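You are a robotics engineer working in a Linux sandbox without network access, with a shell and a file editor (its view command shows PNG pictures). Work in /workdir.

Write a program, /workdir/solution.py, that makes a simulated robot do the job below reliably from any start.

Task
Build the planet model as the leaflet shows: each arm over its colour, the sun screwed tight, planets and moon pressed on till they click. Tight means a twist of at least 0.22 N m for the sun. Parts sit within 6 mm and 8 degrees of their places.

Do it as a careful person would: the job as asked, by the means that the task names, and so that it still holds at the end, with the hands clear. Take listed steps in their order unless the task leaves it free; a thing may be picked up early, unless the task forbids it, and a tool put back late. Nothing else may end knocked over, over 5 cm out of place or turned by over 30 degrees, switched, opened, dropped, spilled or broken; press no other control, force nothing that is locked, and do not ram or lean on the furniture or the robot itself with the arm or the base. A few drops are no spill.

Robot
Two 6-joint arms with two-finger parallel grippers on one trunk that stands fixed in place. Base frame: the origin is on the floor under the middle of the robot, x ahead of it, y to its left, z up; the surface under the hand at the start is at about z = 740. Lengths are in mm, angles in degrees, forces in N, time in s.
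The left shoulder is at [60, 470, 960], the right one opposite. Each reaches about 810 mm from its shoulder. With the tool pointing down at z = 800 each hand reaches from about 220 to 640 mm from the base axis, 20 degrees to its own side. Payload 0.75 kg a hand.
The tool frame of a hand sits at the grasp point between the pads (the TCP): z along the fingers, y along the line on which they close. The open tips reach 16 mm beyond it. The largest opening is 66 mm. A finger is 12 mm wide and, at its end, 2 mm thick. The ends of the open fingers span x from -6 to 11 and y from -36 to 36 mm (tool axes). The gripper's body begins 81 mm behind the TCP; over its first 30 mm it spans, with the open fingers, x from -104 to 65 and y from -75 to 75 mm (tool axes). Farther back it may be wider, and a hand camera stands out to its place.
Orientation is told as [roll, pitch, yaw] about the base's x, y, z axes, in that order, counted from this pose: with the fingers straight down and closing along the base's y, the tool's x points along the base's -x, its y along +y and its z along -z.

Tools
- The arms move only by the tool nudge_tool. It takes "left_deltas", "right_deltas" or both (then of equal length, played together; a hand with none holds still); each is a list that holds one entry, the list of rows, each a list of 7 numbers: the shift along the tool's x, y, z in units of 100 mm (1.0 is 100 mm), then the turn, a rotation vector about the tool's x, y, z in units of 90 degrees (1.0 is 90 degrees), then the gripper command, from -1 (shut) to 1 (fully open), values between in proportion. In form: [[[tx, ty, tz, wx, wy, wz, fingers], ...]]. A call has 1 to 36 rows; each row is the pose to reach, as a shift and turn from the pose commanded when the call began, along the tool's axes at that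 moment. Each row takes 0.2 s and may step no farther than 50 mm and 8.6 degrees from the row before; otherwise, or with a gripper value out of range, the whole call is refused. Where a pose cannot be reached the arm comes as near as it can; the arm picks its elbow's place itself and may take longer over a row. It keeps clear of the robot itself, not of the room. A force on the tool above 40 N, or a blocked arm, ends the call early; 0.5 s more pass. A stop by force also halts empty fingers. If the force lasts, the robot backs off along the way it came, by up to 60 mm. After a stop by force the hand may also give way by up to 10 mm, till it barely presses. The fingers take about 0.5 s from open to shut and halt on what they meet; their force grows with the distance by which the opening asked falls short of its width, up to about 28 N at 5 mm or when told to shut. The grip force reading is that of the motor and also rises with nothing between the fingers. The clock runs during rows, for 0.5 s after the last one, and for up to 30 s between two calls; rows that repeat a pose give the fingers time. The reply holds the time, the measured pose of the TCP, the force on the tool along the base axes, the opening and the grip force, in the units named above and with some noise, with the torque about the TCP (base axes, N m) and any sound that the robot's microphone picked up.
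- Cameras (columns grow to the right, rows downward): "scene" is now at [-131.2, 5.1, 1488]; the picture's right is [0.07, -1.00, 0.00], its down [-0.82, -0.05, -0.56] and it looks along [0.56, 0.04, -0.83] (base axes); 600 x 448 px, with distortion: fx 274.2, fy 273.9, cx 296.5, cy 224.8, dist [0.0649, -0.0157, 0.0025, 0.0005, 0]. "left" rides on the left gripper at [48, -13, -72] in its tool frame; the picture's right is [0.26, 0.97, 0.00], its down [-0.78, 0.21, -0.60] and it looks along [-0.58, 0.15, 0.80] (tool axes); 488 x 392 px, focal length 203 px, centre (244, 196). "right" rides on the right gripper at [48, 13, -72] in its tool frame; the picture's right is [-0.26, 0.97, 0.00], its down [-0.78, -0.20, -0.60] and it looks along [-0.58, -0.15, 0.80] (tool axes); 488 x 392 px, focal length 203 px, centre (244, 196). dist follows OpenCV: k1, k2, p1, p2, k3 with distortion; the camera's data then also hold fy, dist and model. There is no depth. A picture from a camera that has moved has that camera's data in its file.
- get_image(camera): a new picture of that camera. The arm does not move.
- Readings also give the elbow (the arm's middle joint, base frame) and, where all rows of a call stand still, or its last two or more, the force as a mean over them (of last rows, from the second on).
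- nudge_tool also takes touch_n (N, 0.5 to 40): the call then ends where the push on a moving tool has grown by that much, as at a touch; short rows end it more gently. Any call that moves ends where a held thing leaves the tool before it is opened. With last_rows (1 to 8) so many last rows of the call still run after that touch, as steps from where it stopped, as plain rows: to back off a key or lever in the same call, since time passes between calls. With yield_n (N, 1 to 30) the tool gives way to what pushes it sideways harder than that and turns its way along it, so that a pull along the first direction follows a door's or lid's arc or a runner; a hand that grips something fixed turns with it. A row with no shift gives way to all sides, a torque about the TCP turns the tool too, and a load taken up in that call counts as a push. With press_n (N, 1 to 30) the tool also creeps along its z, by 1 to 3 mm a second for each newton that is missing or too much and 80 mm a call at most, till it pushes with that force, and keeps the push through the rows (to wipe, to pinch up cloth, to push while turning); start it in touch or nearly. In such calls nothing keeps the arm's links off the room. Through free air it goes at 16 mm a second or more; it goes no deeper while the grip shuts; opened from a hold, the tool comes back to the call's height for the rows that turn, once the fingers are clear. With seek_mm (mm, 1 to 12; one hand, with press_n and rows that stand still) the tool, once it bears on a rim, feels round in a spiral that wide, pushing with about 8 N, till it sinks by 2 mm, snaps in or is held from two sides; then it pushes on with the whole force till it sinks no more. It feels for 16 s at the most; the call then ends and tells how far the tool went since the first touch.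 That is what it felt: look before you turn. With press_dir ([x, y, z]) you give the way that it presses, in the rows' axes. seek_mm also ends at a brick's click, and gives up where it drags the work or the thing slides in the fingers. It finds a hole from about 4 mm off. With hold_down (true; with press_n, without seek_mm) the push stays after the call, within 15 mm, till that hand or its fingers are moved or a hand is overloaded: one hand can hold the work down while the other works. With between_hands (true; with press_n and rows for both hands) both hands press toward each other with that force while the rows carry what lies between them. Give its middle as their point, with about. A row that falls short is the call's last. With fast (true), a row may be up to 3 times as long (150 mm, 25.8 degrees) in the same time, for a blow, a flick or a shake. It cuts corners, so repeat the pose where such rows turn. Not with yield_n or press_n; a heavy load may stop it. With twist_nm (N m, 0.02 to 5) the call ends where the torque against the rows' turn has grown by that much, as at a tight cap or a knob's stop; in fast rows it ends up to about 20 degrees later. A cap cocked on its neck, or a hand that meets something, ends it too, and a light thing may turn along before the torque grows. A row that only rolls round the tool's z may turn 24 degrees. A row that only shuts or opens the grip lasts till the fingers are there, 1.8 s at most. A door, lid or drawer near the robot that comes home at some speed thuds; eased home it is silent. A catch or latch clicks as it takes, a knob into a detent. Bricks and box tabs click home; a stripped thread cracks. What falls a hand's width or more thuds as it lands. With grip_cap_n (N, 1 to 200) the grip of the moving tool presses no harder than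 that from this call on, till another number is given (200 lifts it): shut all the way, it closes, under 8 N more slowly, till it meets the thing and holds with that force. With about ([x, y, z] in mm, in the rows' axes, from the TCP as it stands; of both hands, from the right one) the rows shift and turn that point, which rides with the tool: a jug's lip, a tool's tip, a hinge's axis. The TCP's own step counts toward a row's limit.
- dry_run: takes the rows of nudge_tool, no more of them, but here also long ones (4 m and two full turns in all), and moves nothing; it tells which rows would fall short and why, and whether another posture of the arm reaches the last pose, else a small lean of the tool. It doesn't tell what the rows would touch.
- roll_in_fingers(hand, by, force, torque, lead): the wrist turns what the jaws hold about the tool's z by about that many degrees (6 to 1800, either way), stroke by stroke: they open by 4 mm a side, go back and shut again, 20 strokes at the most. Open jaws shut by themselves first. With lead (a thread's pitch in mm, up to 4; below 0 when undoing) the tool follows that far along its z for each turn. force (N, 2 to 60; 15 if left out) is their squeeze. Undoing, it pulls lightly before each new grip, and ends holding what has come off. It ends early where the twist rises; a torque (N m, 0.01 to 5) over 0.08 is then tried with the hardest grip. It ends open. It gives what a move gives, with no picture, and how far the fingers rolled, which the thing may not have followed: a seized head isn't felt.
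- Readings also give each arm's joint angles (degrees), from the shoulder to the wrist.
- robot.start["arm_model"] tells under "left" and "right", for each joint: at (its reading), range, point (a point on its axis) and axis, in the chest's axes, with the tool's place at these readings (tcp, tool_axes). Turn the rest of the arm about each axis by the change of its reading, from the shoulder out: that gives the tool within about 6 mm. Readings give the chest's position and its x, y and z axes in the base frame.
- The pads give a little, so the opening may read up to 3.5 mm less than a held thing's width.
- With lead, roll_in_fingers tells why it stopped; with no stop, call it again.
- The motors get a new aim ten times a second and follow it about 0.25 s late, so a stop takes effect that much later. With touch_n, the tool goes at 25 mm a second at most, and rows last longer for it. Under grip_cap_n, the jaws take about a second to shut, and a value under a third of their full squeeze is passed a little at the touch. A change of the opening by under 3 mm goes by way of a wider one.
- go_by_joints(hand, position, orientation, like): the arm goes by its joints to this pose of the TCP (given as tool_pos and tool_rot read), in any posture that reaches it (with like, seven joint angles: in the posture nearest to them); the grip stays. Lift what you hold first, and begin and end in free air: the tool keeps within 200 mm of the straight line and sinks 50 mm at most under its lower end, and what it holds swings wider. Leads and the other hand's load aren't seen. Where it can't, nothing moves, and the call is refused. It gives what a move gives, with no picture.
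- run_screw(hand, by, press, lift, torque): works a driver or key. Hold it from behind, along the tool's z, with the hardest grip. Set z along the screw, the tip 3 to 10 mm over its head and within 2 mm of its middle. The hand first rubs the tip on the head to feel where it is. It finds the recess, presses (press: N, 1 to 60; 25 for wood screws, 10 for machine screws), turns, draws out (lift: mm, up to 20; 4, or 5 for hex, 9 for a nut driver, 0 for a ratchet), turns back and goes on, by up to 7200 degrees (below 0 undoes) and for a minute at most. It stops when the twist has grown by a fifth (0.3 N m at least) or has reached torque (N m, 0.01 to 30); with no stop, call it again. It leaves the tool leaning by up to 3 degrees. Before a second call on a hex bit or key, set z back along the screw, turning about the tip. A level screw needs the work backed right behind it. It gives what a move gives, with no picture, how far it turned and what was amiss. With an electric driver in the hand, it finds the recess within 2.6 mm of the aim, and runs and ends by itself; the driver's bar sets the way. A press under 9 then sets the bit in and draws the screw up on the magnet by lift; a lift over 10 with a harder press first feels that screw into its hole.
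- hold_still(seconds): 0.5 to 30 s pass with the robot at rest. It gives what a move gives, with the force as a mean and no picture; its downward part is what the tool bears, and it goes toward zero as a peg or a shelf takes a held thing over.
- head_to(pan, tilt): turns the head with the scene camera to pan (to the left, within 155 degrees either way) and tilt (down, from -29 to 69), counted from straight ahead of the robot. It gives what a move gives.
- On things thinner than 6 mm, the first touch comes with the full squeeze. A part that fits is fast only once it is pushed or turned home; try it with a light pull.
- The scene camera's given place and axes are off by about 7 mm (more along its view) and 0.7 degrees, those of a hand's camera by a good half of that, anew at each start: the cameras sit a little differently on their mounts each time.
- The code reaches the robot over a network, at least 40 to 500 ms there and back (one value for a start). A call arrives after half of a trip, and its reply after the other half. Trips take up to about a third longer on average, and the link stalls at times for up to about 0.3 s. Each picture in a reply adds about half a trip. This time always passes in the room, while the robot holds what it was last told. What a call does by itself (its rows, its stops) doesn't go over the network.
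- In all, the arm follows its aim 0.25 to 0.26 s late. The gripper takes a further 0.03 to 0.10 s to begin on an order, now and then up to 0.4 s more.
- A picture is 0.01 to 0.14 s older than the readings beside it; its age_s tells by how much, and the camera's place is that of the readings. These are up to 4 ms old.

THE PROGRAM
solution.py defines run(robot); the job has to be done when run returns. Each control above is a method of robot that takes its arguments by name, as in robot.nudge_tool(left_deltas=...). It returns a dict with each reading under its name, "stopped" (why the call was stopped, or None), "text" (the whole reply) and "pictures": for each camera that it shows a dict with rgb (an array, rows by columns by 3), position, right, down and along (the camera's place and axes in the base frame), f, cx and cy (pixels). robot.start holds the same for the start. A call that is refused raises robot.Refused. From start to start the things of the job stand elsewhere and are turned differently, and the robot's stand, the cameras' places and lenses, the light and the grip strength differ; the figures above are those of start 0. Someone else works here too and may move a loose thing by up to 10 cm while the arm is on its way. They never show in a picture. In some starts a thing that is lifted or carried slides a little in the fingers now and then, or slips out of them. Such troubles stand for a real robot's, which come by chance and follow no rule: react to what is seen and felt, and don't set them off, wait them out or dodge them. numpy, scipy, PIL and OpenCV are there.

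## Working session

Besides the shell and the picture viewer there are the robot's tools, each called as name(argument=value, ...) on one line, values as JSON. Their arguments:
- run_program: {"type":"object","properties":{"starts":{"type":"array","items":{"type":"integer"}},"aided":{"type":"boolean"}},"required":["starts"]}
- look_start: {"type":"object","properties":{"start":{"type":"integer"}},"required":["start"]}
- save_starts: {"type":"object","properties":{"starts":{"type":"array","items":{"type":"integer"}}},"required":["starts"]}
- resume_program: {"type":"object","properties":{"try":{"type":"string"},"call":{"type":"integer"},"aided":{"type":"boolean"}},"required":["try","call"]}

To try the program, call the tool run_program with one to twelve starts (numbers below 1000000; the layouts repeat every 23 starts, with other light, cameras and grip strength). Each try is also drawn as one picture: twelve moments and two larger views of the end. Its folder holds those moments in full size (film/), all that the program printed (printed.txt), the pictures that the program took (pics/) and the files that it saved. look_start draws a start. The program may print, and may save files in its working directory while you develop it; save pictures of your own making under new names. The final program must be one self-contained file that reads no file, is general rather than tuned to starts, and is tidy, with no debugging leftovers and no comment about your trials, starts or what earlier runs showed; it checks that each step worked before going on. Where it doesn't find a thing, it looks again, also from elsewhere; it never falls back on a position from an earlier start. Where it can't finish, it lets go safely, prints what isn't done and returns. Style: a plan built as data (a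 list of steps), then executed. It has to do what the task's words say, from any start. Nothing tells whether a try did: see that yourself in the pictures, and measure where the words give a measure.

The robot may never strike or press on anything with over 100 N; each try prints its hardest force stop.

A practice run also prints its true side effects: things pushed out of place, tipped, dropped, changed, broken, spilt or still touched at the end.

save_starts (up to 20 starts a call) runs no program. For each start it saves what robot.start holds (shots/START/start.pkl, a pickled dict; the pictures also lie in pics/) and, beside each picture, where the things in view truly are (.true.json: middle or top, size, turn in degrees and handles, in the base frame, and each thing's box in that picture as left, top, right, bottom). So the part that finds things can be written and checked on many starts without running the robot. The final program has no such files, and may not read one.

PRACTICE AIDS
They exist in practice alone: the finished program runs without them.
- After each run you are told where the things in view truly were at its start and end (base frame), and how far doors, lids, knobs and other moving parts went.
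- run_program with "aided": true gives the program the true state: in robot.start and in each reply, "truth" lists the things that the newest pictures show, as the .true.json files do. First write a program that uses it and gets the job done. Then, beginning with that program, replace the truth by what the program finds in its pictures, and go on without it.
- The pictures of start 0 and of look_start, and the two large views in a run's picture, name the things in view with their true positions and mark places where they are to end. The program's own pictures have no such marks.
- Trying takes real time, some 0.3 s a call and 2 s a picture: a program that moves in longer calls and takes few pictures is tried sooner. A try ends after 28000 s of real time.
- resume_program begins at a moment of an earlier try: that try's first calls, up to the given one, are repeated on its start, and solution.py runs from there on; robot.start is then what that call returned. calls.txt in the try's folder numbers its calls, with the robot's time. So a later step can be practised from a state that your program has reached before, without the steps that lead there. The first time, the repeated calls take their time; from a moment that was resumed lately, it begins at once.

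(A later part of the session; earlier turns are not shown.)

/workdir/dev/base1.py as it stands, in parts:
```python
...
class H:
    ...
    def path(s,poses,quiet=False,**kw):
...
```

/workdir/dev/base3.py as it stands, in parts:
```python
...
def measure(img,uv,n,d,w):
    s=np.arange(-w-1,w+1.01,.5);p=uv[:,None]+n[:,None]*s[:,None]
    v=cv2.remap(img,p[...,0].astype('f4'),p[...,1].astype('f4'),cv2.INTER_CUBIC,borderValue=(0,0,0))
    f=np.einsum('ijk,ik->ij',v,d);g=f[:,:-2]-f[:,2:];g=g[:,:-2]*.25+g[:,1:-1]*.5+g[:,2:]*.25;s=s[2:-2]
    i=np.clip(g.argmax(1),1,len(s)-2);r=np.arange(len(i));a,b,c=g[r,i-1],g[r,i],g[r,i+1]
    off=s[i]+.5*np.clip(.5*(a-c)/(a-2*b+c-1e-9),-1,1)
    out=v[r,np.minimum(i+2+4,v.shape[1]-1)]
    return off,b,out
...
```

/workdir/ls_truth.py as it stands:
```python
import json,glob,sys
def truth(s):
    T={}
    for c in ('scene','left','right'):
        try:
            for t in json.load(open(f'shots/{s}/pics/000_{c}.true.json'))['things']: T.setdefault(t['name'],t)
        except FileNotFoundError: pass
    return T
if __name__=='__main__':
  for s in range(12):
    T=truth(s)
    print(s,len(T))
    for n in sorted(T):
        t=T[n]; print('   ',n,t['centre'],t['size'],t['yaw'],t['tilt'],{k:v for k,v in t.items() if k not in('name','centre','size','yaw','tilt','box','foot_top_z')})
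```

View /workdir/v/a.png

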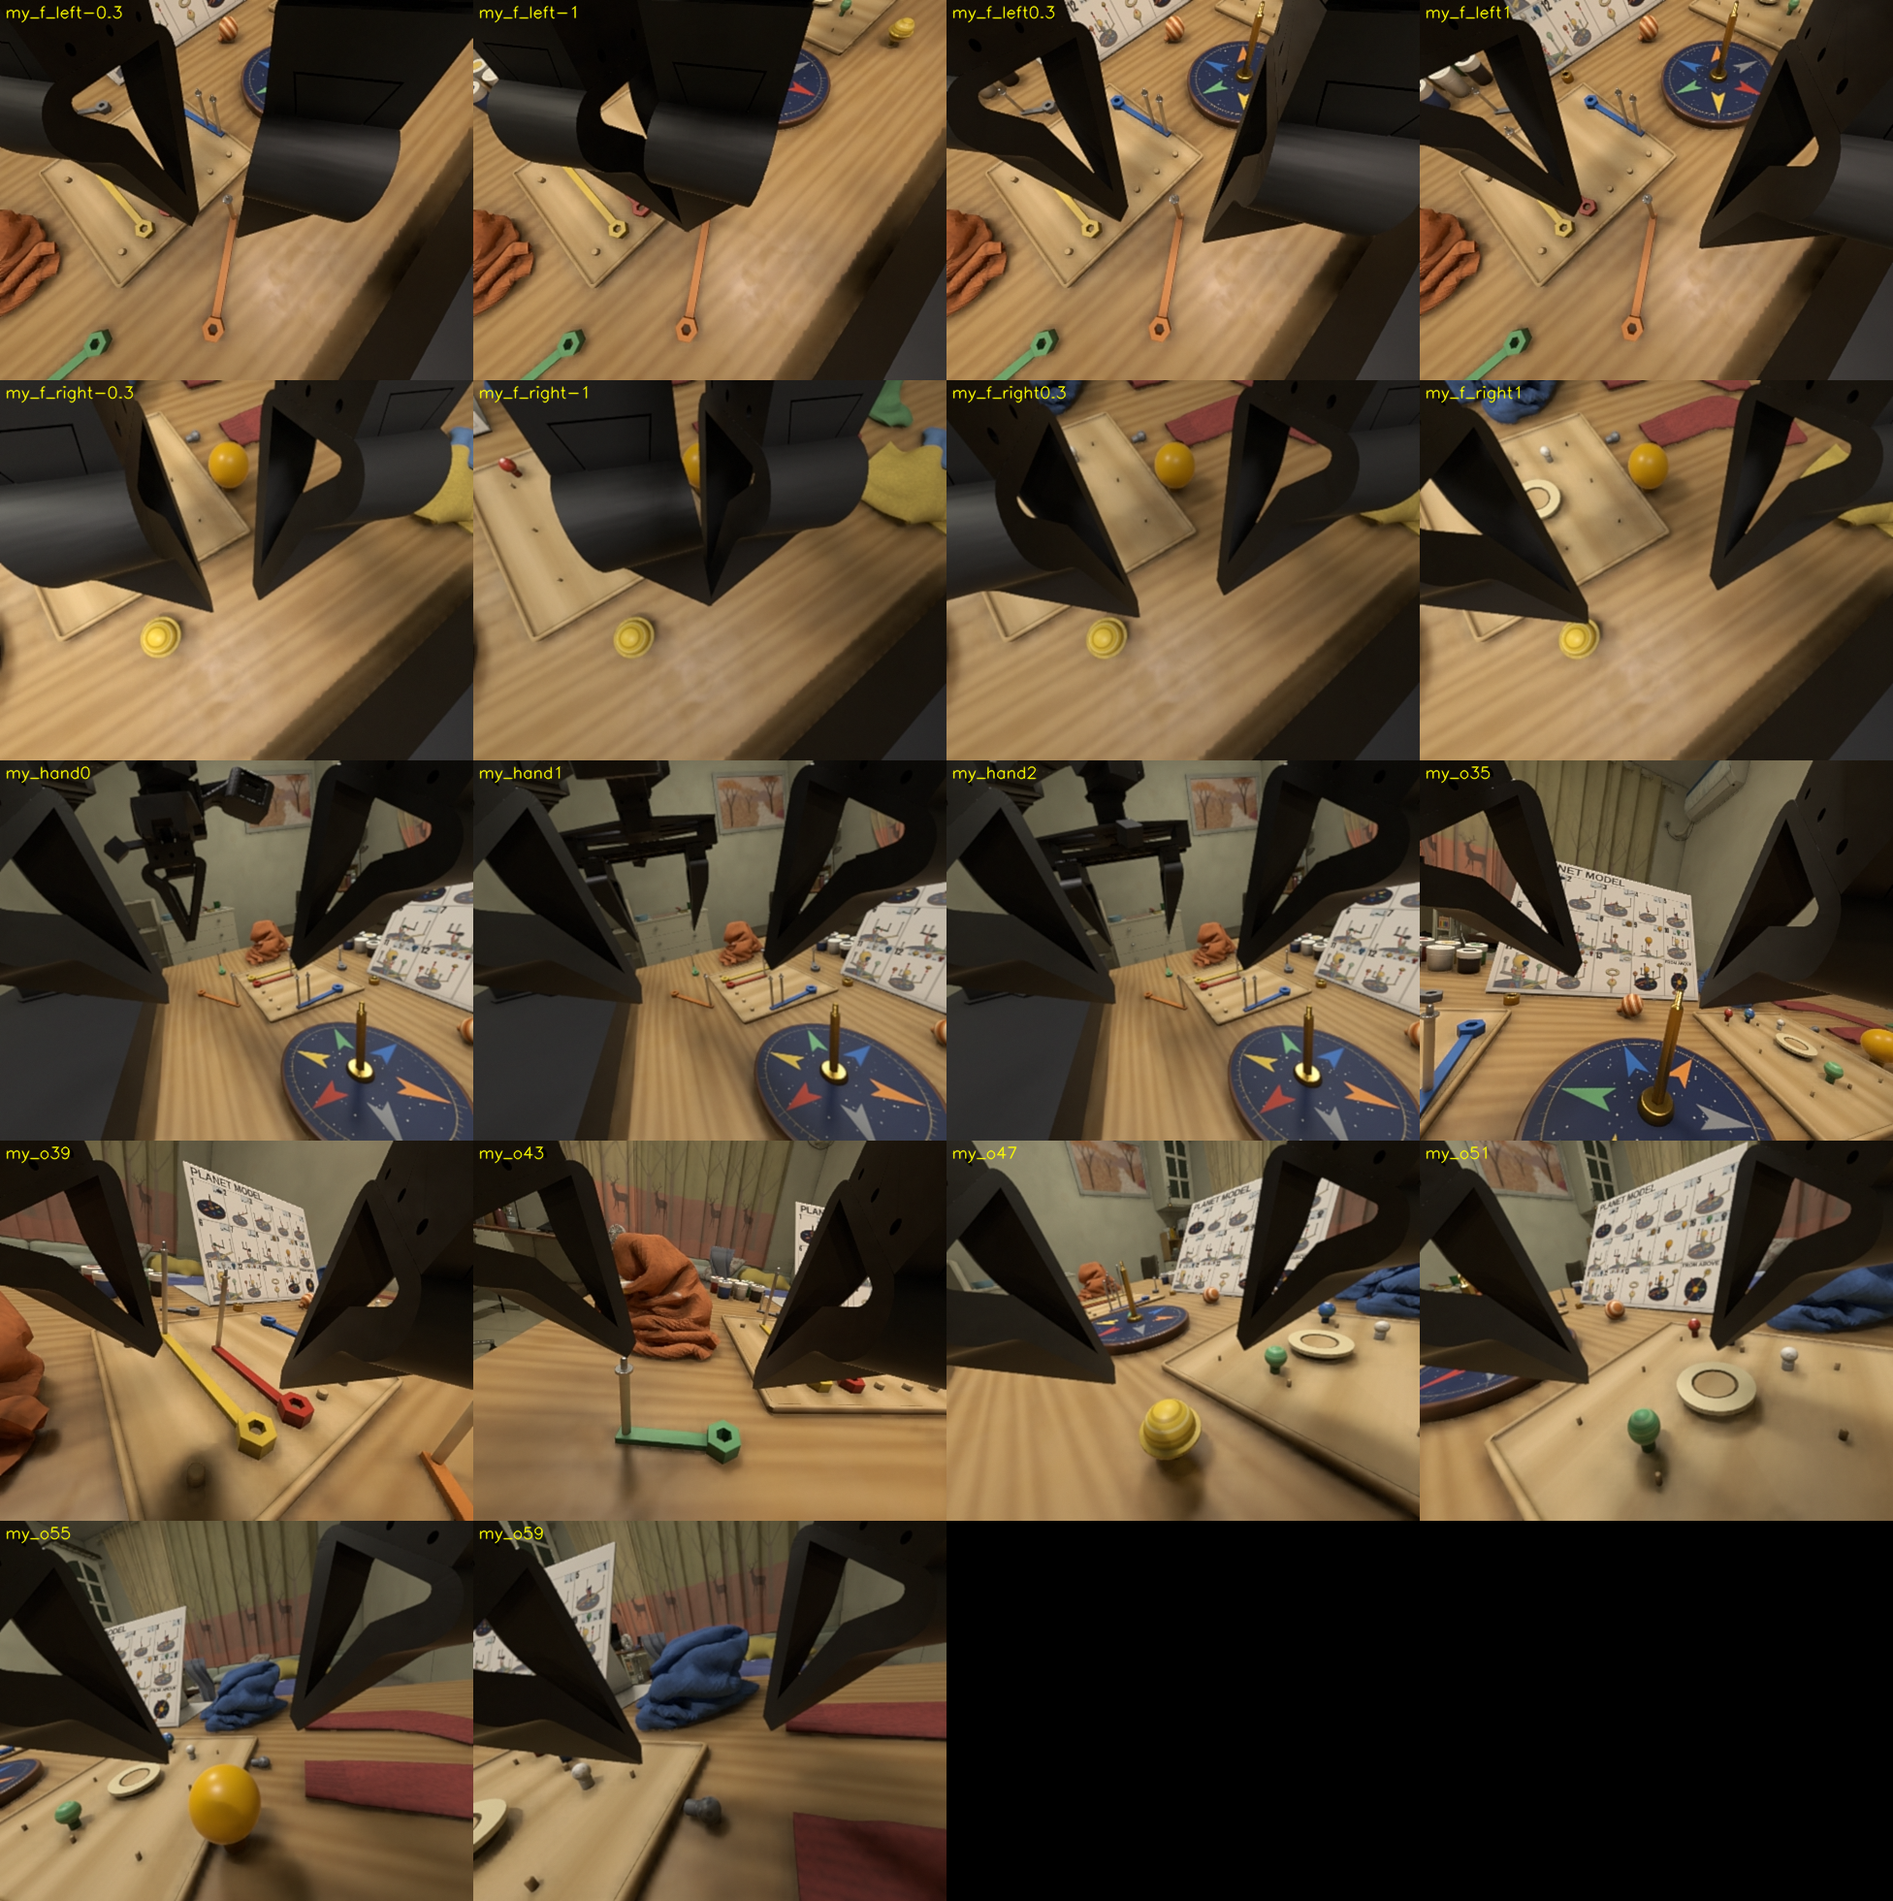

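```bash
cd /workdir; df -h . | tail -1; ls runs/011_start3/pics | head -4; cat > src/10_geometry.py <<'E'
"""Builds the planet model from its parts, in the order of the leaflet.

Both arms calibrate themselves on the star dial, survey the table and slide the
dial to where they reach it from above.  Every part is then looked at, picked
up, brought to its place, felt home and checked.  Lengths are in mm.
"""
from dataclasses import dataclass, field

import cv2
import numpy as np
from scipy.optimize import least_squares
from scipy.spatial.transform import Rotation

rad, deg, norm = np.radians, np.degrees, np.linalg.norm
EX, EY, EZ = np.eye(3)


class Trouble(Exception):
    """A step did not go as it should."""


# ----------------------------------------------------------------- geometry

def rot_y(a):
    c, s = np.cos(a), np.sin(a)
    return np.array([[c, 0, s], [0, 1, 0], [-s, 0, c]])


def rot_z(a):
    c, s = np.cos(a), np.sin(a)
    return np.array([[c, -s, 0], [s, c, 0], [0, 0, 1]])


def turn(vector):
    """Rotation matrix of a rotation vector."""
    return cv2.Rodrigues(np.asarray(vector, float))[0]


def turn_vector(matrix):
    return Rotation.from_matrix(matrix).as_rotvec()


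def unit(v):
    return v / np.maximum(norm(v, axis=-1, keepdims=True), 1e-9)


def bearing(v):
    return np.arctan2(v[1], v[0])


def wrap(a):
    return (a + np.pi) % (2 * np.pi) - np.pi


def aligning(a, b):
    """The shortest rotation that takes the direction a to b."""
    axis = np.cross(a, b)
    return turn(unit(axis) * np.arctan2(norm(axis), np.dot(a, b)))


class Pose:
    """A rigid placement: position p and rotation R."""

    def __init__(self, p=(0, 0, 0), R=np.eye(3)):
        self.p, self.R = np.array(p, float), R

    def __matmul__(self, other):
        return Pose(self.p + self.R @ other.p, self.R @ other.R)

    def __call__(self, points):
        return np.asarray(points, float) @ self.R.T + self.p

    def __add__(self, shift):
        return Pose(self.p + shift, self.R)

    def inverse(self):
        return Pose(-self.R.T @ self.p, self.R.T)

    @property
    def yaw(self):
        return bearing(self.R[:, 0])

    @property
    def tilt(self):
        return np.arccos(np.clip(self.R[2, 2], -1, 1))


FINGERS_DOWN = np.diag([-1., 1, -1])


def leaning(azimuth, lean):
    """Tool rotation with a level closing line; the fingers point toward azimuth by lean."""
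    return rot_z(azimuth) @ rot_y(-lean) @ FINGERS_DOWN


# --------------------------------------------------------------- kinematics
# Joints: waist, shoulder, elbow, forearm roll, wrist pitch, tool roll.

SHOULDER = {'left': np.array([60., 470, 960]), 'right': np.array([60., -470, 960])}
UPPER_ARM, FOREARM, HAND = np.array([60., 0, 300]), 300., 199.7
WRIST_REACH = 593.
JOINT_LOW, JOINT_HIGH = rad([[-120, -80, 20, -165, 14, -168], [120, 66, 165, 165, 121, 168]])
STIFFNESS = deg([2.7, 4.6, 5.6, .82, 1.8, .18])     # N m per radian


def chain(side, q):
    """Tool pose, and a point and the axis of every joint."""
    waist = rot_z(q[0])
    upper = waist @ rot_y(q[1])
    fore = upper @ rot_y(q[2])
    rolled = fore @ rot_z(q[3])
    pitched = rolled @ rot_y(q[4])
    elbow = SHOULDER[side] + upper @ UPPER_ARM
    wrist = elbow + fore[:, 2] * FOREARM
    tool = Pose(wrist + pitched[:, 2] * HAND, pitched @ rot_z(q[5]))
    return (tool, [SHOULDER[side]] * 2 + [elbow] + [wrist] * 3,
            [EZ, waist[:, 1], waist[:, 1], fore[:, 2], rolled[:, 1], pitched[:, 2]])


def forward(side, q):
    return chain(side, q)[0]


def jacobian(side, q):
    """Metres and radians of the tool for each radian of a joint."""
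    tool, points, axes = chain(side, q)
    return np.vstack([np.cross(axes, tool.p - points).T / 1000, np.transpose(axes)])


def inverse(side, tool):
    w = tool.p - tool.R[:, 2] * HAND - SHOULDER[side]
    upper, offset = np.hypot(UPPER_ARM[0], UPPER_ARM[2]), np.arctan2(UPPER_ARM[0], UPPER_ARM[2])
    bend = np.arccos(np.clip((w @ w - upper ** 2 - FOREARM ** 2) / (2 * upper * FOREARM), -1, 1))
    shoulder = (np.arctan2(np.hypot(w[0], w[1]), w[2]) - offset
                - np.arctan2(FOREARM * np.sin(bend), upper + FOREARM * np.cos(bend)))
    m = (rot_z(bearing(w)) @ rot_y(shoulder + bend + offset)).T @ tool.R
    return np.array([bearing(w), shoulder, bend + offset, np.arctan2(m[1, 2], m[0, 2]),
                     np.arccos(np.clip(m[2, 2], -1, 1)), np.arctan2(m[2, 1], -m[2, 0])])


def reach(side, tool):
    """The joints for a tool pose, or None if it lies outside the arm's easy range."""
    if norm(tool.p - tool.R[:, 2] * HAND - SHOULDER[side]) > WRIST_REACH:
        return None
    q = inverse(side, tool)
    return q if np.all(q > JOINT_LOW) and np.all(q < JOINT_HIGH) else None
E
cat > src/20_arm.py <<'E'


# ------------------------------------------------------------------ one arm

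FULL_OPENING = 66.


def read_tool(reply, side):
    turned = Rotation.from_euler('xyz', reply[side + '_tool_rot'], degrees=True).as_matrix()
    return Pose(reply[side + '_tool_pos'], turned @ FINGERS_DOWN)


def read_camera(picture):
    axes = np.array([picture['right'], picture['down'], picture['along']], float).T
    return Pose(picture['position'], Rotation.from_matrix(axes).as_matrix())


class Arm:
    """Moves one arm in true joint angles, making up for offsets, sag and friction."""

    # How far a joint's command must lead it when it moves down and up its scale.
    LEAD = rad([[-.2, -1.6, -.65, -.4, -.5, -.3], [.2, .7, .3, .35, .4, .3]])
    SETTLED = rad([.03, .04, .05, .07, .07, .25])

    def __init__(self, robot, side):
        self.robot, self.side, self.reply = robot, side, robot.start
        tool = read_tool(robot.start, side)
        self.given_mount = tool.inverse() @ read_camera(robot.start['pictures'][side])
        self.mount = self.given_mount
        self.offset = np.zeros(6)
        self.command = inverse(side, tool)
        self.lead = self.LEAD.copy()
        self.opening = FULL_OPENING
        self.lost = False
        self.heard = ''

    @property
    def q(self):
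        return inverse(self.side, read_tool(self.reply, self.side)) + self.offset

    @property
    def tool(self):
        return forward(self.side, self.q)

    @property
    def width(self):
        return self.reply[self.side + '_gripper_width']

    @property
    def force(self):
        return np.array(self.reply[self.side + '_ft_force'])

    def note(self, reply):
        """Takes in a reply; after an early end the commanded pose is no longer known."""
        self.reply = reply
        self.heard += reply['text']
        if reply['stopped'] or 'out of reach' in reply['text']:
            self.lost = True
            self.command = self.q - self.offset + self.lead.mean(0)
            raise Trouble(f'the {self.side} arm stopped early ({reply["stopped"] or "out of reach"})')

    def resume(self):
        """Makes the commanded pose known again, in free air."""
        self.command = np.clip(self.q - self.offset + self.lead[0], JOINT_LOW, JOINT_HIGH)
        goal = forward(self.side, self.command)
        angles = Rotation.from_matrix(goal.R @ FINGERS_DOWN).as_euler('xyz', degrees=True)
        self.lost = False
        self.note(self.robot.go_by_joints(hand=self.side, position=goal.p.tolist(),
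                                          orientation=angles.tolist()))

    def send(self, commands, hold=0, step=46., **options):
        """Plays commanded joint vectors, split into rows of a permitted size."""
        rows, last = [], self.command
        for command in commands:
            for n in range(1, 200):
                qs = np.linspace(last, command, n + 1)
                poses = [forward(self.side, q) for q in qs]
                if all(norm(a.p - b.p) < step and np.trace(a.R.T @ b.R) > 1 + 2 * np.cos(rad(8.4))
                       for a, b in zip(poses, poses[1:])):
                    break
            rows += list(zip(qs[1:], poses[1:]))
            last = command
        rows += [(last, forward(self.side, last))] * hold
        fingers = 2 * self.opening / FULL_OPENING - 1
        while rows:
            origin, deltas = forward(self.side, self.command).inverse(), []
            while rows and len(deltas) < 36:
                move = origin @ rows[0][1]
                if deltas and np.trace(move.R) < -.9:
                    break
                deltas.append([*map(float, move.p / 100), *map(float, deg(turn_vector(move.R)) / 90),
                               float(fingers)])
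                self.command = rows.pop(0)[0]
            self.note(self.robot.nudge_tool(**{self.side + '_deltas': [deltas]}, **options))

    def follow(self, qs, load=None, learn=False, **options):
        """Goes through true joint vectors; load is a wrench to put on the surroundings."""
        at, command, commands = self.q, self.command, []
        way = np.zeros(6, int)
        for q in qs:
            moves = abs(q - at) > self.SETTLED
            way = np.where(moves, np.sign(q - at), way).astype(int)
            ahead = q - self.offset + np.where(way > 0, self.lead[1], self.lead[0])
            command, at = np.where(moves, ahead, command), np.where(moves, q, at)
            commands.append(command if load is None else
                            command + jacobian(self.side, q).T @ load / STIFFNESS)
        self.send(commands, **options)
        if learn:
            seen = self.command - (self.q - self.offset)
            self.lead = np.where([way < 0, way > 0], np.clip(seen, *(self.LEAD + rad([[[-.6]], [[.6]]]))
                                                             ) if False else seen, self.lead)

    def settle(self, tool, tolerance=.35, rounds=6):
        """Creeps to a nearby pose until the readings agree with it."""
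        goal = inverse(self.side, tool)
        for _ in range(rounds):
            self.follow([goal], learn=True, hold=1)
            if norm(self.tool.p - tool.p) < tolerance:
                break

    def grip(self, opening, **options):
        self.opening = float(np.clip(opening, 0, FULL_OPENING))
        self.send([], hold=1, **options)

    def view(self):
        picture = self.robot.get_image(camera=self.side)['pictures'][self.side]
        read = inverse(self.side, read_camera(picture) @ self.given_mount.inverse())
        return View(picture, self, read)
E
cat > src/30_view.py <<'E'


# ----------------------------------------------------------------- pictures

TABLE = 740.
WOOD = np.array([170., 125, 75])


class View:
    """A picture with its camera; colours are scaled so that the table looks alike in all."""

    def __init__(self, picture, arm=None, read=None):
        self.arm, self.read = arm, read
        self.focal = np.array([picture['f'], picture.get('fy', picture['f'])], float)
        self.centre = np.array([picture['cx'], picture['cy']], float)
        self.dist = picture.get('dist')
        self.pose = read_camera(picture)
        self.width = arm.width if arm else None
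        self.locate()
        self.raw = np.asarray(picture['rgb'])
        self.rgb = self.raw.astype('f4') * (WOOD / self.wood_colour()).astype('f4')

    def locate(self):
        if self.arm:
            self.tool = forward(self.arm.side, self.read + self.arm.offset)
            self.pose = self.tool @ self.arm.mount

    def project(self, points, pose=None):
        pose = pose or self.pose
        local = (points - pose.p) @ pose.R
        xy = np.clip(local[..., :2] / np.maximum(local[..., 2:], 1), -2, 2)
        if self.dist is not None:
            k1, k2, p1, p2, _ = self.dist
            x, y, r2 = xy[..., :1], xy[..., 1:], np.minimum((xy * xy).sum(-1, keepdims=True), 3)
            xy = xy * (1 + k1 * r2 + k2 * r2 * r2) + np.concatenate(
                [2 * p1 * x * y + p2 * (r2 + 2 * x * x), p1 * (r2 + 2 * y * y) + 2 * p2 * x * y], -1)
        return xy * self.focal + self.centre

    def inside(self, uv, margin=2):
        return np.all((uv >= margin) & (uv < np.array(self.raw.shape[1::-1]) - margin), -1)

    def wood_colour(self):
        uv = self.project(table_grid(230, 760, -600, 600, 8)).reshape(-1, 2)
        u, v = uv[self.inside(uv)].astype(int).T
        seen = self.raw[v, u].astype(float) + 1
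        seen = seen[(seen[:, 0] > 1.35 * seen[:, 2]) & (seen[:, 0] > seen[:, 1]) & (seen[:, 0] > 60)]
        return np.median(seen, 0) if len(seen) > 30 else WOOD


def table_grid(x0, x1, y0, y1, step, z=TABLE):
    x, y = np.meshgrid(np.arange(x0, x1, step), np.arange(y0, y1, step))
    return np.dstack([x, y, np.full(x.shape, z)])


def sample(image, uv, how=cv2.INTER_LINEAR):
    return cv2.remap(image, uv[..., 0].astype('f4'), uv[..., 1].astype('f4'), how)


# ----------------------------------------------------------------- the dial
# Its frame lies in the middle of its face, with x along the green arrow.

FACE = 20.5
ARROWS = ('green', 'yellow', 'red', 'grey', 'orange', 'blue')
ARROW_COLOURS = np.array([[90., 170, 100], [230, 190, 50], [200, 50, 45],
                          [130, 130, 135], [225, 130, 60], [50, 100, 190]])
FACE_COLOUR = np.array([50., 52, 80])
ARROW_SHAPE = np.array([[81.6, 0, 0], [35.7, 11.25, 0], [45.6, 0, 0], [35.7, -11.25, 0]])


def arrow_edges():
    """Points on the arrows' outlines, with their outward normals and the arrow's number."""
    spans = (np.linspace(.2, .9, 10), np.linspace(.3, .7, 3), np.linspace(.3, .7, 3), np.linspace(.1, .8, 10))
    edges = [(a + (b - a) * s, np.cross(unit(b - a), EZ))
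             for a, b, span in zip(ARROW_SHAPE, np.roll(ARROW_SHAPE, -1, 0), spans) for s in span]
    turned = np.concatenate([np.array(edges) @ rot_z(k * np.pi / 3).T for k in range(6)])
    return turned[:, 0], turned[:, 1], np.repeat(np.arange(6), len(edges))


EDGE_POINTS, EDGE_NORMALS, EDGE_ARROW = arrow_edges()


def spot_dial(view, middle, radius, yaws):
    """Rough pose of the dial near a place, by matching its face; and how well it matches."""
    def opponents(rgb):
        return np.dstack([rgb[..., 0] - rgb[..., 2], rgb[..., 1] - rgb[..., 0]])

    corner, size = np.array(middle[:2]) - radius - 100, 2 * radius + 200
    grid = table_grid(corner[0], corner[0] + size, corner[1], corner[1] + size, 2, TABLE + FACE)
    flat = opponents(sample(view.rgb, view.project(grid)))
    best = (-1, None)
    for yaw in yaws:
        face = np.tile(WOOD.astype('f4'), (100, 100, 1))
        cv2.circle(face, (50, 50), 48, FACE_COLOUR.tolist(), -1)
        for k, colour in enumerate(ARROW_COLOURS):
            shape = (ARROW_SHAPE @ rot_z(yaw + k * np.pi / 3).T)[:, :2] / 2 + 50
            cv2.fillPoly(face, [(shape * 8).astype('i4')], colour.tolist(), shift=3)
        _, score, _, at = cv2.minMaxLoc(cv2.matchTemplate(flat, opponents(face), cv2.TM_CCOEFF_NORMED))
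        if score > best[0]:
            best = (score, Pose([*(corner + 100 + 2 * np.array(at)), TABLE + FACE], rot_z(yaw)))
    return best[1], best[0]


def trace_arrows(view, dial, width):
    """Finds the arrows' edges within width pixels of where this dial pose puts them."""
    uv = view.project(dial(EDGE_POINTS))
    along = unit(view.project(dial(EDGE_POINTS + np.cross(EZ, EDGE_NORMALS) * .1)) - uv)
    out = view.project(dial(EDGE_POINTS + EDGE_NORMALS * .1)) - uv
    out = unit(out - along * (out * along).sum(1, keepdims=True))
    steps = np.arange(-width - 1, width + 1.01, .5)
    strip = sample(view.rgb, uv[:, None] + out[:, None] * steps[:, None], cv2.INTER_CUBIC)
    contrast = ARROW_COLOURS[EDGE_ARROW] - FACE_COLOUR
    level = np.einsum('ijk,ik->ij', strip, contrast / (contrast ** 2).sum(1, keepdims=True))
    fall = level[:, :-2] - level[:, 2:]
    fall = fall[:, :-2] / 4 + fall[:, 1:-1] / 2 + fall[:, 2:] / 4
    i, row = np.clip(fall.argmax(1), 1, fall.shape[1] - 2), np.arange(len(uv))
    a, b, c = fall[row, i - 1], fall[row, i], fall[row, i + 1]
    shift = steps[i + 2] + .5 * np.clip(.5 * (a - c) / (a - 2 * b + c - 1e-9), -1, 1)
    beyond = strip[row, np.minimum(i + 6, len(steps) - 1)]
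    good = (b > .12) & (beyond[:, 2] > beyond[:, 0] + 5) & view.inside(uv, 4)
    return uv + out * shift[:, None], out, good


def fit_dial(view, dial, level):
    """Fits the dial to its arrows' edges; returns the pose and how many edge points agree."""
    free = [0, 1, 5] if level else list(range(6))
    for width in (10, 6, 3, 2, 2):
        found, out, good = trace_arrows(view, dial, width)
        if good.sum() < 15:
            return dial, 0

        def moved(x):
            change = np.zeros(6)
            change[free] = x[1:]
            return Pose(dial.p + change[:3], turn(change[3:] / 100) @ dial.R)

        def misfit(x):
            gaps = ((view.project(moved(x)(EDGE_POINTS)) - found) * out).sum(1)[good] + x[0]
            return np.r_[gaps, 3 * x[0], x[1:] * (.1 if width > 6 else .001)]

        fit = least_squares(misfit, np.zeros(len(free) + 1), loss='cauchy', f_scale=width / 6)
        dial = moved(fit.x)
    return dial, int((abs(fit.fun[:good.sum()]) < .6).sum())


def calibrate(arms, sightings, dials):
    """Fits the arms' joint offsets and camera mounts, and the dial's places, to the sightings.

    A sighting is (view, the dial's pose in the camera, which of the dial's places).
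    """
    def unpack(x):
        for arm, y in zip(arms, x[:24].reshape(2, 12)):
            arm.offset = rad(y[:6])
            arm.mount = Pose(arm.given_mount.p + y[6:9], arm.given_mount.R @ turn(rad(y[9:])))
        return [Pose(dial.p + y[:3], rot_z(rad(y[3])) @ dial.R)
                for dial, y in zip(dials, x[24:].reshape(-1, 4))]

    def misfit(x):
        places, gaps = unpack(x), []
        for view, seen, k in sightings:
            view.locate()
            dial = view.pose @ seen
            twist = dial.R @ places[k].R.T
            gaps += [(dial.p - places[k].p) / .4, deg((twist - twist.T)[[2, 0, 1], [1, 2, 0]] / 2) / .15]
        spread = [3, 2, 2, 4, 2, 3, 8, 8, 8, .6, .6, .6] * 2 + [50, 50, .5, 20] * len(dials)
        return np.concatenate(gaps + [x / spread])

    fit = least_squares(misfit, np.zeros(24 + 4 * len(dials)), loss='soft_l1', f_scale=2)
    gaps = misfit(fit.x)[:6 * len(sightings)]
    return unpack(fit.x), gaps.reshape(-1, 6)
E
python - <<'E'
import re
s=open('/workdir/src/20_arm.py').read()
a=s.index("            self.lead = np.where([way < 0");b=s.index("    def settle")
s=s[:a]+"            self.lead = np.where([way < 0, way > 0], seen, self.lead)\n\n"+s[b:]
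open('/workdir/src/20_arm.py','w').write(s)
E
cat > dev/rec.py <<'E'


import pickle, time
np.set_printoptions(precision=2, suppress=True, linewidth=200)
def _pack(r):
    r = dict(r)
    if r.get('pictures'):
        r['pictures'] = {k: dict(v, rgb=cv2.imencode('.png', np.asarray(v['rgb']))[1].tobytes()) for k, v in r['pictures'].items()}
    return r
class Recorder:
    def __init__(s, robot):
        s.robot = robot; s.start = robot.start; s.Refused = robot.Refused; s.f = open('rec.pkl', 'wb'); s.n = 0; s.last = robot.start
        pickle.dump(('start', {}, _pack(robot.start)), s.f); s.t = {}
    def __getattr__(s, name):
        def call(**kw):
            t = time.time()
            try: r = getattr(s.robot, name)(**kw)
            except s.Refused as e:
                pickle.dump((name, kw, str(e)), s.f); raise
            s.n += 1; s.last = r; s.t[name] = s.t.get(name, 0) + time.time() - t
            pickle.dump((name, kw, _pack(r)), s.f); s.f.flush()
            return r
        return call
_run = run
def run(robot):
    r = Recorder(robot); t = time.time()
    try: _run(r)
    finally: print('real', round(t), round(time.time() - t), {k: round(v) for k, v in r.t.items()}, 'calls', r.n)
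E
cat > dev/replay.py <<'E'
import pickle,cv2,numpy as np,glob
def unpack(r):
    if isinstance(r,dict) and r.get('pictures'):
        r['pictures']={k:dict(v,rgb=cv2.imdecode(np.frombuffer(v['rgb'],'u1'),1)) for k,v in r['pictures'].items()}
    return r
def load(run):
    f=open(glob.glob(f'/workdir/runs/{run}*/rec.pkl')[0],'rb');L=[]
    while True:
        try: n,kw,r=pickle.load(f);L.append((n,kw,unpack(r)))
        except (EOFError,pickle.UnpicklingError): return L
class End(BaseException): pass
class Replay:
    class Refused(Exception): pass
    def __init__(s,run,stop=None):
        s.L=load(run);s.start=s.L[0][2];s.n=0;s.stop=stop or len(s.L)-1;s.last=s.start
    def __getattr__(s,name):
        def call(**kw):
            if s.n>=s.stop: raise End()
            s.n+=1;n,k,r=s.L[s.n]
            if n!=name: print('diverged',s.n,n,name);raise End()
            if isinstance(r,str): raise s.Refused(r)
            s.last=r;return r
        return call
def things(r):
    T=r.get('truth') or {};T=T['things'] if isinstance(T,dict) and T else T
    return {t['name']+('' if t['name']!='parts board' else 'LR'[t['centre'][1]<0]):t for t in T}
E
cat src/[123]*.py > /tmp/m.py; cat > /tmp/t.py <<'E'
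import sys,pickle;sys.path.insert(0,'/tmp');from m import *
from ls_truth import truth
for s in range(23):
    st=pickle.load(open(f'shots/{s}/start.pkl','rb'));v=View(st['pictures']['scene']);d,sc=spot_dial(v,[500,0],260,rad(np.arange(0,360,8)));t=truth(s)['star dial']
    d2,n=fit_dial(v,d,True)
    print(s,round(sc,2),(d.p[:2]-t['centre'][:2]).round(),round(deg(wrap(d.yaw-rad(t['yaw'])))),n,(d2.p[:2]-t['centre'][:2]).round(),round(deg(wrap(d2.yaw-rad(t['yaw'])))),v.wood_colour())
E
PYTHONPATH=. python /tmp/t.py
```

```text
/dev/vda        252G  1.7G   80G   3% /
282_right.json
282_right.png
285_right.json
285_right.pngTraceback (most recent call last):
  File "/tmp/t.py", line 1, in <module>
    import sys,pickle;sys.path.insert(0,'/tmp');from m import *
                                                ^^^^^^^^^^^^^^^
  File "/tmp/m.py", line 9, in <module>
    import cv2
ModuleNotFoundError: No module named 'cv2'
```

```bash
cd /workdir; cp /tmp/t.py t1.py; python t1.py
```

```text
0 0.82 [ 7. -7.] -3 120 [ 8. -8.] 0 [167. 133.  87.]
1 0.77 [-9.  4.] 2 119 [-8.  4.] 1 [189. 150. 100.]
2 0.83 [-7. -2.] 0 136 [-6. -1.] 0 [185. 152. 100.]
3 0.81 [-12.   7.] 3 107 [-10.   5.] 0 [157. 125.  79.]
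4 0.77 [24.  3.] 1 120 [23.  3.] 0 [165. 134.  89.]
5 0.82 [4. 3.] -1 122 [5. 2.] 0 [151. 124.  81.]
6 0.82 [-13.  -8.] 2 121 [-12.  -7.] 0 [163. 132.  88.]
7 0.82 [ 7. 20.] 2 136 [ 6. 21.] 0 [147. 115.  74.]
8 0.82 [-9.  5.] -2 131 [-6.  5.] 0 [166. 127.  81.]
9 0.76 [3. 0.] -3 107 [ 5. -1.] 1 [173. 137.  88.]
10 0.81 [10.  0.] 3 139 [ 9. -0.] 0 [165. 134.  89.]
11 0.79 [-17.  -2.] -4 134 [-15.  -2.] 0 [161. 126.  79.]
12 0.8 [10.  7.] -3 105 [11.  6.] 0 [144. 114.  71.]
13 0.81 [-5.  0.] 2 119 [-5.  1.] 0 [172. 144.  98.]
14 0.83 [6. 9.] 1 112 [8. 9.] -1 [142. 114.  73.]
15 0.82 [8. 5.] -3 137 [8. 6.] 0 [156. 124.  77.]
16 0.74 [ 8. -2.] 2 86 [ 9. -2.] 0 [163. 126.  78.]
17 0.83 [4. 2.] 0 127 [5. 1.] -1 [171. 136.  86.]
18 0.76 [-12.  -4.] 3 125 [-11.  -4.] 0 [169. 126.  78.]
19 0.76 [-8. 11.] 3 109 [-8. 12.] 0 [144. 125.  85.]
20 0.75 [-10.  -2.] -3 100 [-9. -1.] 0 [158. 120.  73.]
21 0.82 [9. 5.] 2 100 [10.  6.] 0 [154. 118.  75.]
22 0.82 [5. 5.] -1 129 [6. 5.] 0 [145. 118.  74.]
```

```bash
cd /workdir; cat > src/50_world.py <<'E'


# ------------------------------------------------------- room to move about

def convex(corners):
    """Half-spaces and surface points of the hull of some corners."""
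    hull = ConvexHull(corners)
    planes = np.unique(hull.equations.round(4), axis=0)
    ends = hull.points[hull.simplices]
    points = [a + (b - a) * s for a, b in zip(ends.reshape(-1, 3), np.roll(ends, 1, 1).reshape(-1, 3))
              for s in np.linspace(0, 1, 2 + int(norm(b - a) / 22))]
    return planes, np.unique(np.round(points, 1), axis=0)


def box(x, y, z):
    return np.array([[a, b, c] for a in x for b in y for c in z], float)


# A finger, with y counted outward from its pad, and the rest of the hand.
FINGER_CORNERS = np.vstack([box((-4, 4), (0, 2.5), (16,)), box((-21, 23), (0, 28), (-35,)),
                            box((-27, 35), (0, 30), (-55,)), box((-27, 27), (0, 30), (-81,))])
FINGER = convex(FINGER_CORNERS)
HAND_BODY = [convex(b) for b in (box((-32, 24), (-75, 75), (-110, -81)),
                                 box((24, 68), (-32, 32), (-100, -64)),
                                 box((-104, -32), (-30, 30), (-150, -85)),
                                 box((-35, 35), (-35, 35), (-230, -110)))]
BODY_POINTS = np.vstack([points for _, points in HAND_BODY])


def finger_points(points, opening):
    one = points + EY * opening / 2
    return one, one * [1, -1, 1]


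def depth_outside(points, planes):
    return (points @ planes[:, :3].T + planes[:, 3]).max(-1)


class Floor:
    """A height map of whatever lies on the table."""

    X0, X1, Y0, Y1, CELL = 100., 1000., -800., 800., 2.5

    def __init__(self):
        self.grid = table_grid(self.X0, self.X1, self.Y0, self.Y1, self.CELL)
        self.height = self.grid[..., 2].copy()

    def __call__(self, points, layer=None):
        cell = np.round((np.asarray(points)[..., :2] - [self.X0, self.Y0]) / self.CELL).astype(int)
        cell = np.clip(cell, 0, np.array(self.height.shape[::-1]) - 1)
        return (self.height if layer is None else layer)[cell[..., 1], cell[..., 0]]


def clutter_heights(views, floor, dial):
    """Heights of the big things about: columns that no view sees wood through."""
    ground = floor.grid[::4, ::4]
    levels = np.arange(0, 340, 10.)
    heights = np.full(ground.shape[:2], levels[-1])
    for view in views:
        uv = view.project(ground[:, :, None] + levels[:, None] * EZ)
        u, v = np.where(view.inside(uv)[..., None], uv, 0).astype(int).transpose(3, 0, 1, 2)
        clear = view.bare_wood()[v, u] & (u > 0)
        heights = np.minimum(heights, np.where(clear.any(-1), levels[clear.argmax(-1)], levels[-1]))
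    heights[norm(ground[..., :2] - dial.p[:2], axis=-1) < 125] = 0
    heights[ground[..., 0] < 260] = 0
    heights = cv2.morphologyEx(heights, cv2.MORPH_OPEN, np.ones((5, 5)))
    heights = cv2.dilate(cv2.morphologyEx(heights, cv2.MORPH_CLOSE, np.ones((5, 5))), np.ones((2, 2)))
    return TABLE + cv2.resize(heights, floor.height.shape[::-1], interpolation=cv2.INTER_NEAREST)


class Room:
    """Obstacles as a height map and balls (x, y, z, radius)."""

    def __init__(self, floor, balls):
        self.floor, self.balls = floor, balls

    def hand_gaps(self, tool, opening):
        """Clearance of a hand from the floor and from the balls."""
        points = tool(np.vstack([*finger_points(FINGER[1], opening), BODY_POINTS]))
        low = (points[:, 2] - self.floor(points)).min()
        local = tool.inverse()(self.balls[:, :3])
        near = norm(local + EZ * 90, axis=1) < 190
        if not near.any():
            return low, 50.
        local, radii = local[near], self.balls[near, 3]
        mirrored = np.c_[local[:, 0], abs(local[:, 1]) - opening / 2, local[:, 2]]
        gaps = [depth_outside(mirrored, FINGER[0])] + [depth_outside(local, p) for p, _ in HAND_BODY]
        return low, (np.min(gaps, 0) - radii).min()

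    def ball_gaps(self, balls):
        low = (balls[:, 2] - balls[:, 3] - self.floor(balls)).min()
        return low, (cdist(balls[:, :3], self.balls[:, :3]) - balls[:, 3:] - self.balls[:, 3]).min()

    def clearance(self, side, q, opening, load=None):
        """Least clearance of hand, forearm and a load given as balls in the tool's frame."""
        tool, points, _ = chain(side, q)
        balls = np.c_[np.linspace(points[2], points[3], 6), np.full(6, 45.)]
        if load is not None:
            balls = np.vstack([balls, np.c_[tool(load[:, :3]), load[:, 3]]])
        return min(*self.hand_gaps(tool, opening), *self.ball_gaps(balls))

    def route(self, side, start, goal, opening, load=None, margin=22.):
        """Joint vectors from start to goal, passing over everything by raising the shoulder."""
        ends = [self.clearance(side, q, opening, load) - 2 for q in (start, goal)]
        best = (-np.inf, None)
        for height in (0, 840, 880, 920, 960, 1000, 1050, 1110, 1180):
            tops = []
            for q in (start, goal):
                tool = forward(side, q)
                span = np.hypot(*(tool.p - SHOULDER[side])[:2])
                tops.append(q - np.eye(6)[1] * min(max(height - tool.p[2], 0) / span, rad(45)))
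            legs = [start, *tops, goal]
            path = np.vstack([np.linspace(a, b, 2 + int((abs(b - a) * [600, 600, 450, 200, 200, 150]).max() / 14))
                              for a, b in zip(legs, legs[1:])])
            spare = np.inf
            for q in path:
                away = [norm((q - end) * [500, 500, 400, 200, 200, 100]) for end in (start, goal)]
                wanted = min(margin, *(gap + .15 * d for gap, d in zip(ends, away)))
                spare = min(spare, self.clearance(side, q, opening, load) - wanted)
                if spare < min(best[0], 0):
                    break
            best = max(best, (spare, legs[1:]), key=lambda b: b[0])
            if spare >= 0:
                break
        if best[0] < -12:
            raise Trouble(f'no free way for the {side} hand')
        return best[1]
E
sed -i 's/^from scipy.spatial.transform import Rotation/from scipy.spatial import ConvexHull\nfrom scipy.spatial.distance import cdist\nfrom scipy.spatial.transform import Rotation/' src/10_geometry.py
python - <<'E'
s=open('/workdir/src/30_view.py').read()
s=s.replace('''

def table_grid(''','''
    def bare_wood(self):
        red, green, blue = np.log(cv2.GaussianBlur(self.rgb, (0, 0), 1) + 2).transpose(2, 0, 1)
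        warm = green - blue
        wood = (warm > .27) & (warm < .95) & (abs(red - green - .6 * warm) < .13) & (green > np.log(35))
        return cv2.morphologyEx(wood.astype('u1'), cv2.MORPH_OPEN, np.ones((5, 5))) > 0


def table_grid(''',1)
open('/workdir/src/30_view.py','w').write(s)
E
cat > dev/t_survey.py <<'E'

PARKED = {'left': rad([10, -25, 115, 0, 85, 0]), 'right': rad([-10, -25, 115, 0, 85, 0])}
JOINT_SCALE = np.array([600, 600, 450, 200, 200, 120.])

def vantages(side, room, at, distances, leans, swings, rolls, margin=25, below=20):
    toward = bearing(at - SHOULDER[side]); found = []
    for d in distances:
        for lean in rad(leans):
            for swing in rad(swings):
                for roll in rad(rolls):
                    R = leaning(toward + swing, lean) @ rot_z(roll)
                    q = reach(side, Pose(at - R @ [below, 0, d], R))
                    if q is not None and room.clearance(side, q, 66) > margin: found.append(q)
    return found

def travel(arm, room, goal, hold=2):
    if arm.lost: arm.resume()
    arm.follow(room.route(arm.side, arm.q, goal, arm.opening), hold=hold)

def run(robot):
    arms = [Arm(robot, s) for s in ('left', 'right')]
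    for a in arms: a.follow([PARKED[a.side]])
    r = robot.head_to(pan=0, tilt=48)
    scene = View((r['pictures'] or robot.get_image(camera='scene')['pictures'])['scene'])
    dial, score = spot_dial(scene, [500, 0], 260, rad(np.arange(0, 360, 8)))
    dial, n = fit_dial(scene, dial, True)
    floor = Floor(); floor.height = np.maximum(clutter_heights([scene], floor, dial), 865)
    room = Room(floor, np.array([[0, 0, 0, 1.]]))
    sightings = []
    for a in arms:
        sign = 1 if a.side == 'left' else -1
        options = vantages(a.side, room, dial.p, (160, 220, 280), (10, 25, 40, 55), (-50, -25, 0, 25, 50), (-150, -100, -50, 0, 50, 100, 150))
        chosen = [min(options, key=lambda q: norm((q - a.q) * JOINT_SCALE))]
        while len(chosen) < 9:
            chosen.append(max(options, key=lambda q: min(norm((q - c) * [1, 1, 1, .6, 1, .5]) for c in chosen)))
        for q in sorted(chosen, key=lambda q: q[5]):
            travel(a, room, q); v = a.view()
            d, score = spot_dial(v, dial.p, 70, dial.yaw + rad([-12, -8, -4, 0, 4, 8, 12]))
            d, n = fit_dial(v, d, False)
            if n > 60: sightings.append((v, v.pose.inverse() @ d, 0))
        for x, y in ((660, 70), (660, 260), (660, 450), (480, 480), (480, 280), (300, 480), (300, 280), (320, 60)):
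            at = np.array([x, y * sign, 750.])
            for lean in (0, 12, 24, 36, 48, 60):
                o = vantages(a.side, room, at, (160,), (lean,), (0,), (0,)) or vantages(a.side, room, at, (220,), (lean,), (0,), (0,)) or vantages(a.side, room, at, (280,), (lean,), (0,), (0,))
                if o: travel(a, room, o[0]); a.view(); break
        rng = np.random.default_rng(1)
        for p in ([330, 0, 890], [330, 40 * sign, 900], [450, 250 * sign, 900]):
            goal = Pose(p, leaning(rng.uniform(-1.5, 1.5), 0)); q = reach(a.side, goal)
            travel(a, room, reach(a.side, goal + EZ * 25), 0); E = []
            for k in range(5):
                a.follow([q], learn=True, hold=1); E.append(a.tool.p - goal.p)
            a.view()
            for k in range(3):
                a.follow([reach(a.side, goal + -EZ * 4 * (k + 1))], learn=True, hold=1); E.append(a.tool.p - goal.p + EZ * 4 * (k + 1))
            if robot.start['left_tool_pos'][0] % 3 < .3: print(np.array(E).T)
        c = a.command.copy(); a.resume(); q0 = a.q; a.send([a.command], hold=1)
        travel(a, room, PARKED[a.side], 0)
    (dial,), gaps = calibrate(arms, sightings, [dial])
    print(len(sightings), dial.p, deg(dial.yaw), gaps.std(0))
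E
cat src/10*.py src/20*.py src/30*.py src/50*.py dev/t_survey.py > /tmp/m.py; cat > dev/fake.py <<'E'
# kinematic stand-in for checking plans without the simulator
import pickle,numpy as np
from scipy.spatial.transform import Rotation
class Fake:
    class Refused(Exception): pass
    def __init__(s,m,start):
        s.m=m;s.start=pickle.load(open(f'/workdir/shots/{start}/start.pkl','rb'));s.T={k:m.read_tool(s.start,k) for k in('left','right')};s.t=0;s.n=0;s.zmin=1e9
        s.M={k:s.T[k].inverse()@m.read_camera(s.start['pictures'][k]) for k in s.T}
    def rep(s):
        r=dict(s.start,stopped=None,text='')
        for k,T in s.T.items(): r[k+'_tool_pos']=T.p;r[k+'_tool_rot']=Rotation.from_matrix(T.R@s.m.FINGERS_DOWN).as_euler('xyz',degrees=True)
        return r
    def nudge_tool(s,**kw):
        for k in s.T:
            if k+'_deltas' in kw:
                T=s.T[k]
                for d in kw[k+'_deltas'][0]:
                    d=np.array(d);s.T[k]=T@s.m.Pose(d[:3]*100,s.m.turn(d[3:6]*np.pi/2));s.t+=.2;s.zmin=min(s.zmin,s.T[k].p[2])
        s.t+=.7;return s.rep()
    def head_to(s,**kw): return s.rep()
    def go_by_joints(s,**kw): return s.rep()
    def get_image(s,camera):
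        s.n+=1;p=dict(s.start['pictures'][camera])
        if camera!='scene':
            C=s.T[camera]@s.M[camera];p.update(position=C.p,right=C.R[:,0],down=C.R[:,1],along=C.R[:,2])
        return {'pictures':{camera:p}}
E
cat > t1.py <<'E'
import sys,time;sys.path[:0]=['/tmp','dev'];import m;from fake import *
m.calibrate=lambda a,s,d:(d,np.zeros((1,6)))
for s in (0,18,21):
    f=Fake(m,s);t=time.time()
    try: m.run(f)
    except Exception as e: import traceback;traceback.print_exc()
    print(s,'sim',f.t,'pics',f.n,'cpu',time.time()-t,f.zmin)
E
python t1.py 2>&1 | cut -c1-200 | tail -30
```

```text
0 [535.39787292  33.13156588 760.5       ] -85.43941524560587 [0. 0. 0. 0. 0. 0.]
0 sim 208.6999999999976 pics 40 cpu 1.4094429016113281 877.9999999999998
0 [616.94086156  67.57484581 760.5       ] -82.56836631548695 [0. 0. 0. 0. 0. 0.]
18 sim 215.49999999999724 pics 40 cpu 1.3553307056427002 877.9999999999999
0 [430.70029878 -77.45212644 760.5       ] -17.565222786608516 [0. 0. 0. 0. 0. 0.]
21 sim 216.4999999999972 pics 40 cpu 1.847914218902588 878.0000000000001
```

```bash
cd /workdir; cat src/10*.py src/20*.py src/30*.py src/50*.py dev/t_survey.py dev/rec.py > solution.py; python -c "
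import sys;sys.path.insert(0,'/tmp');import m
print(m.forward('left',m.PARKED['left']).p)"
```

```text
[ 301.27592054  512.54345459 1058.30935061]
```

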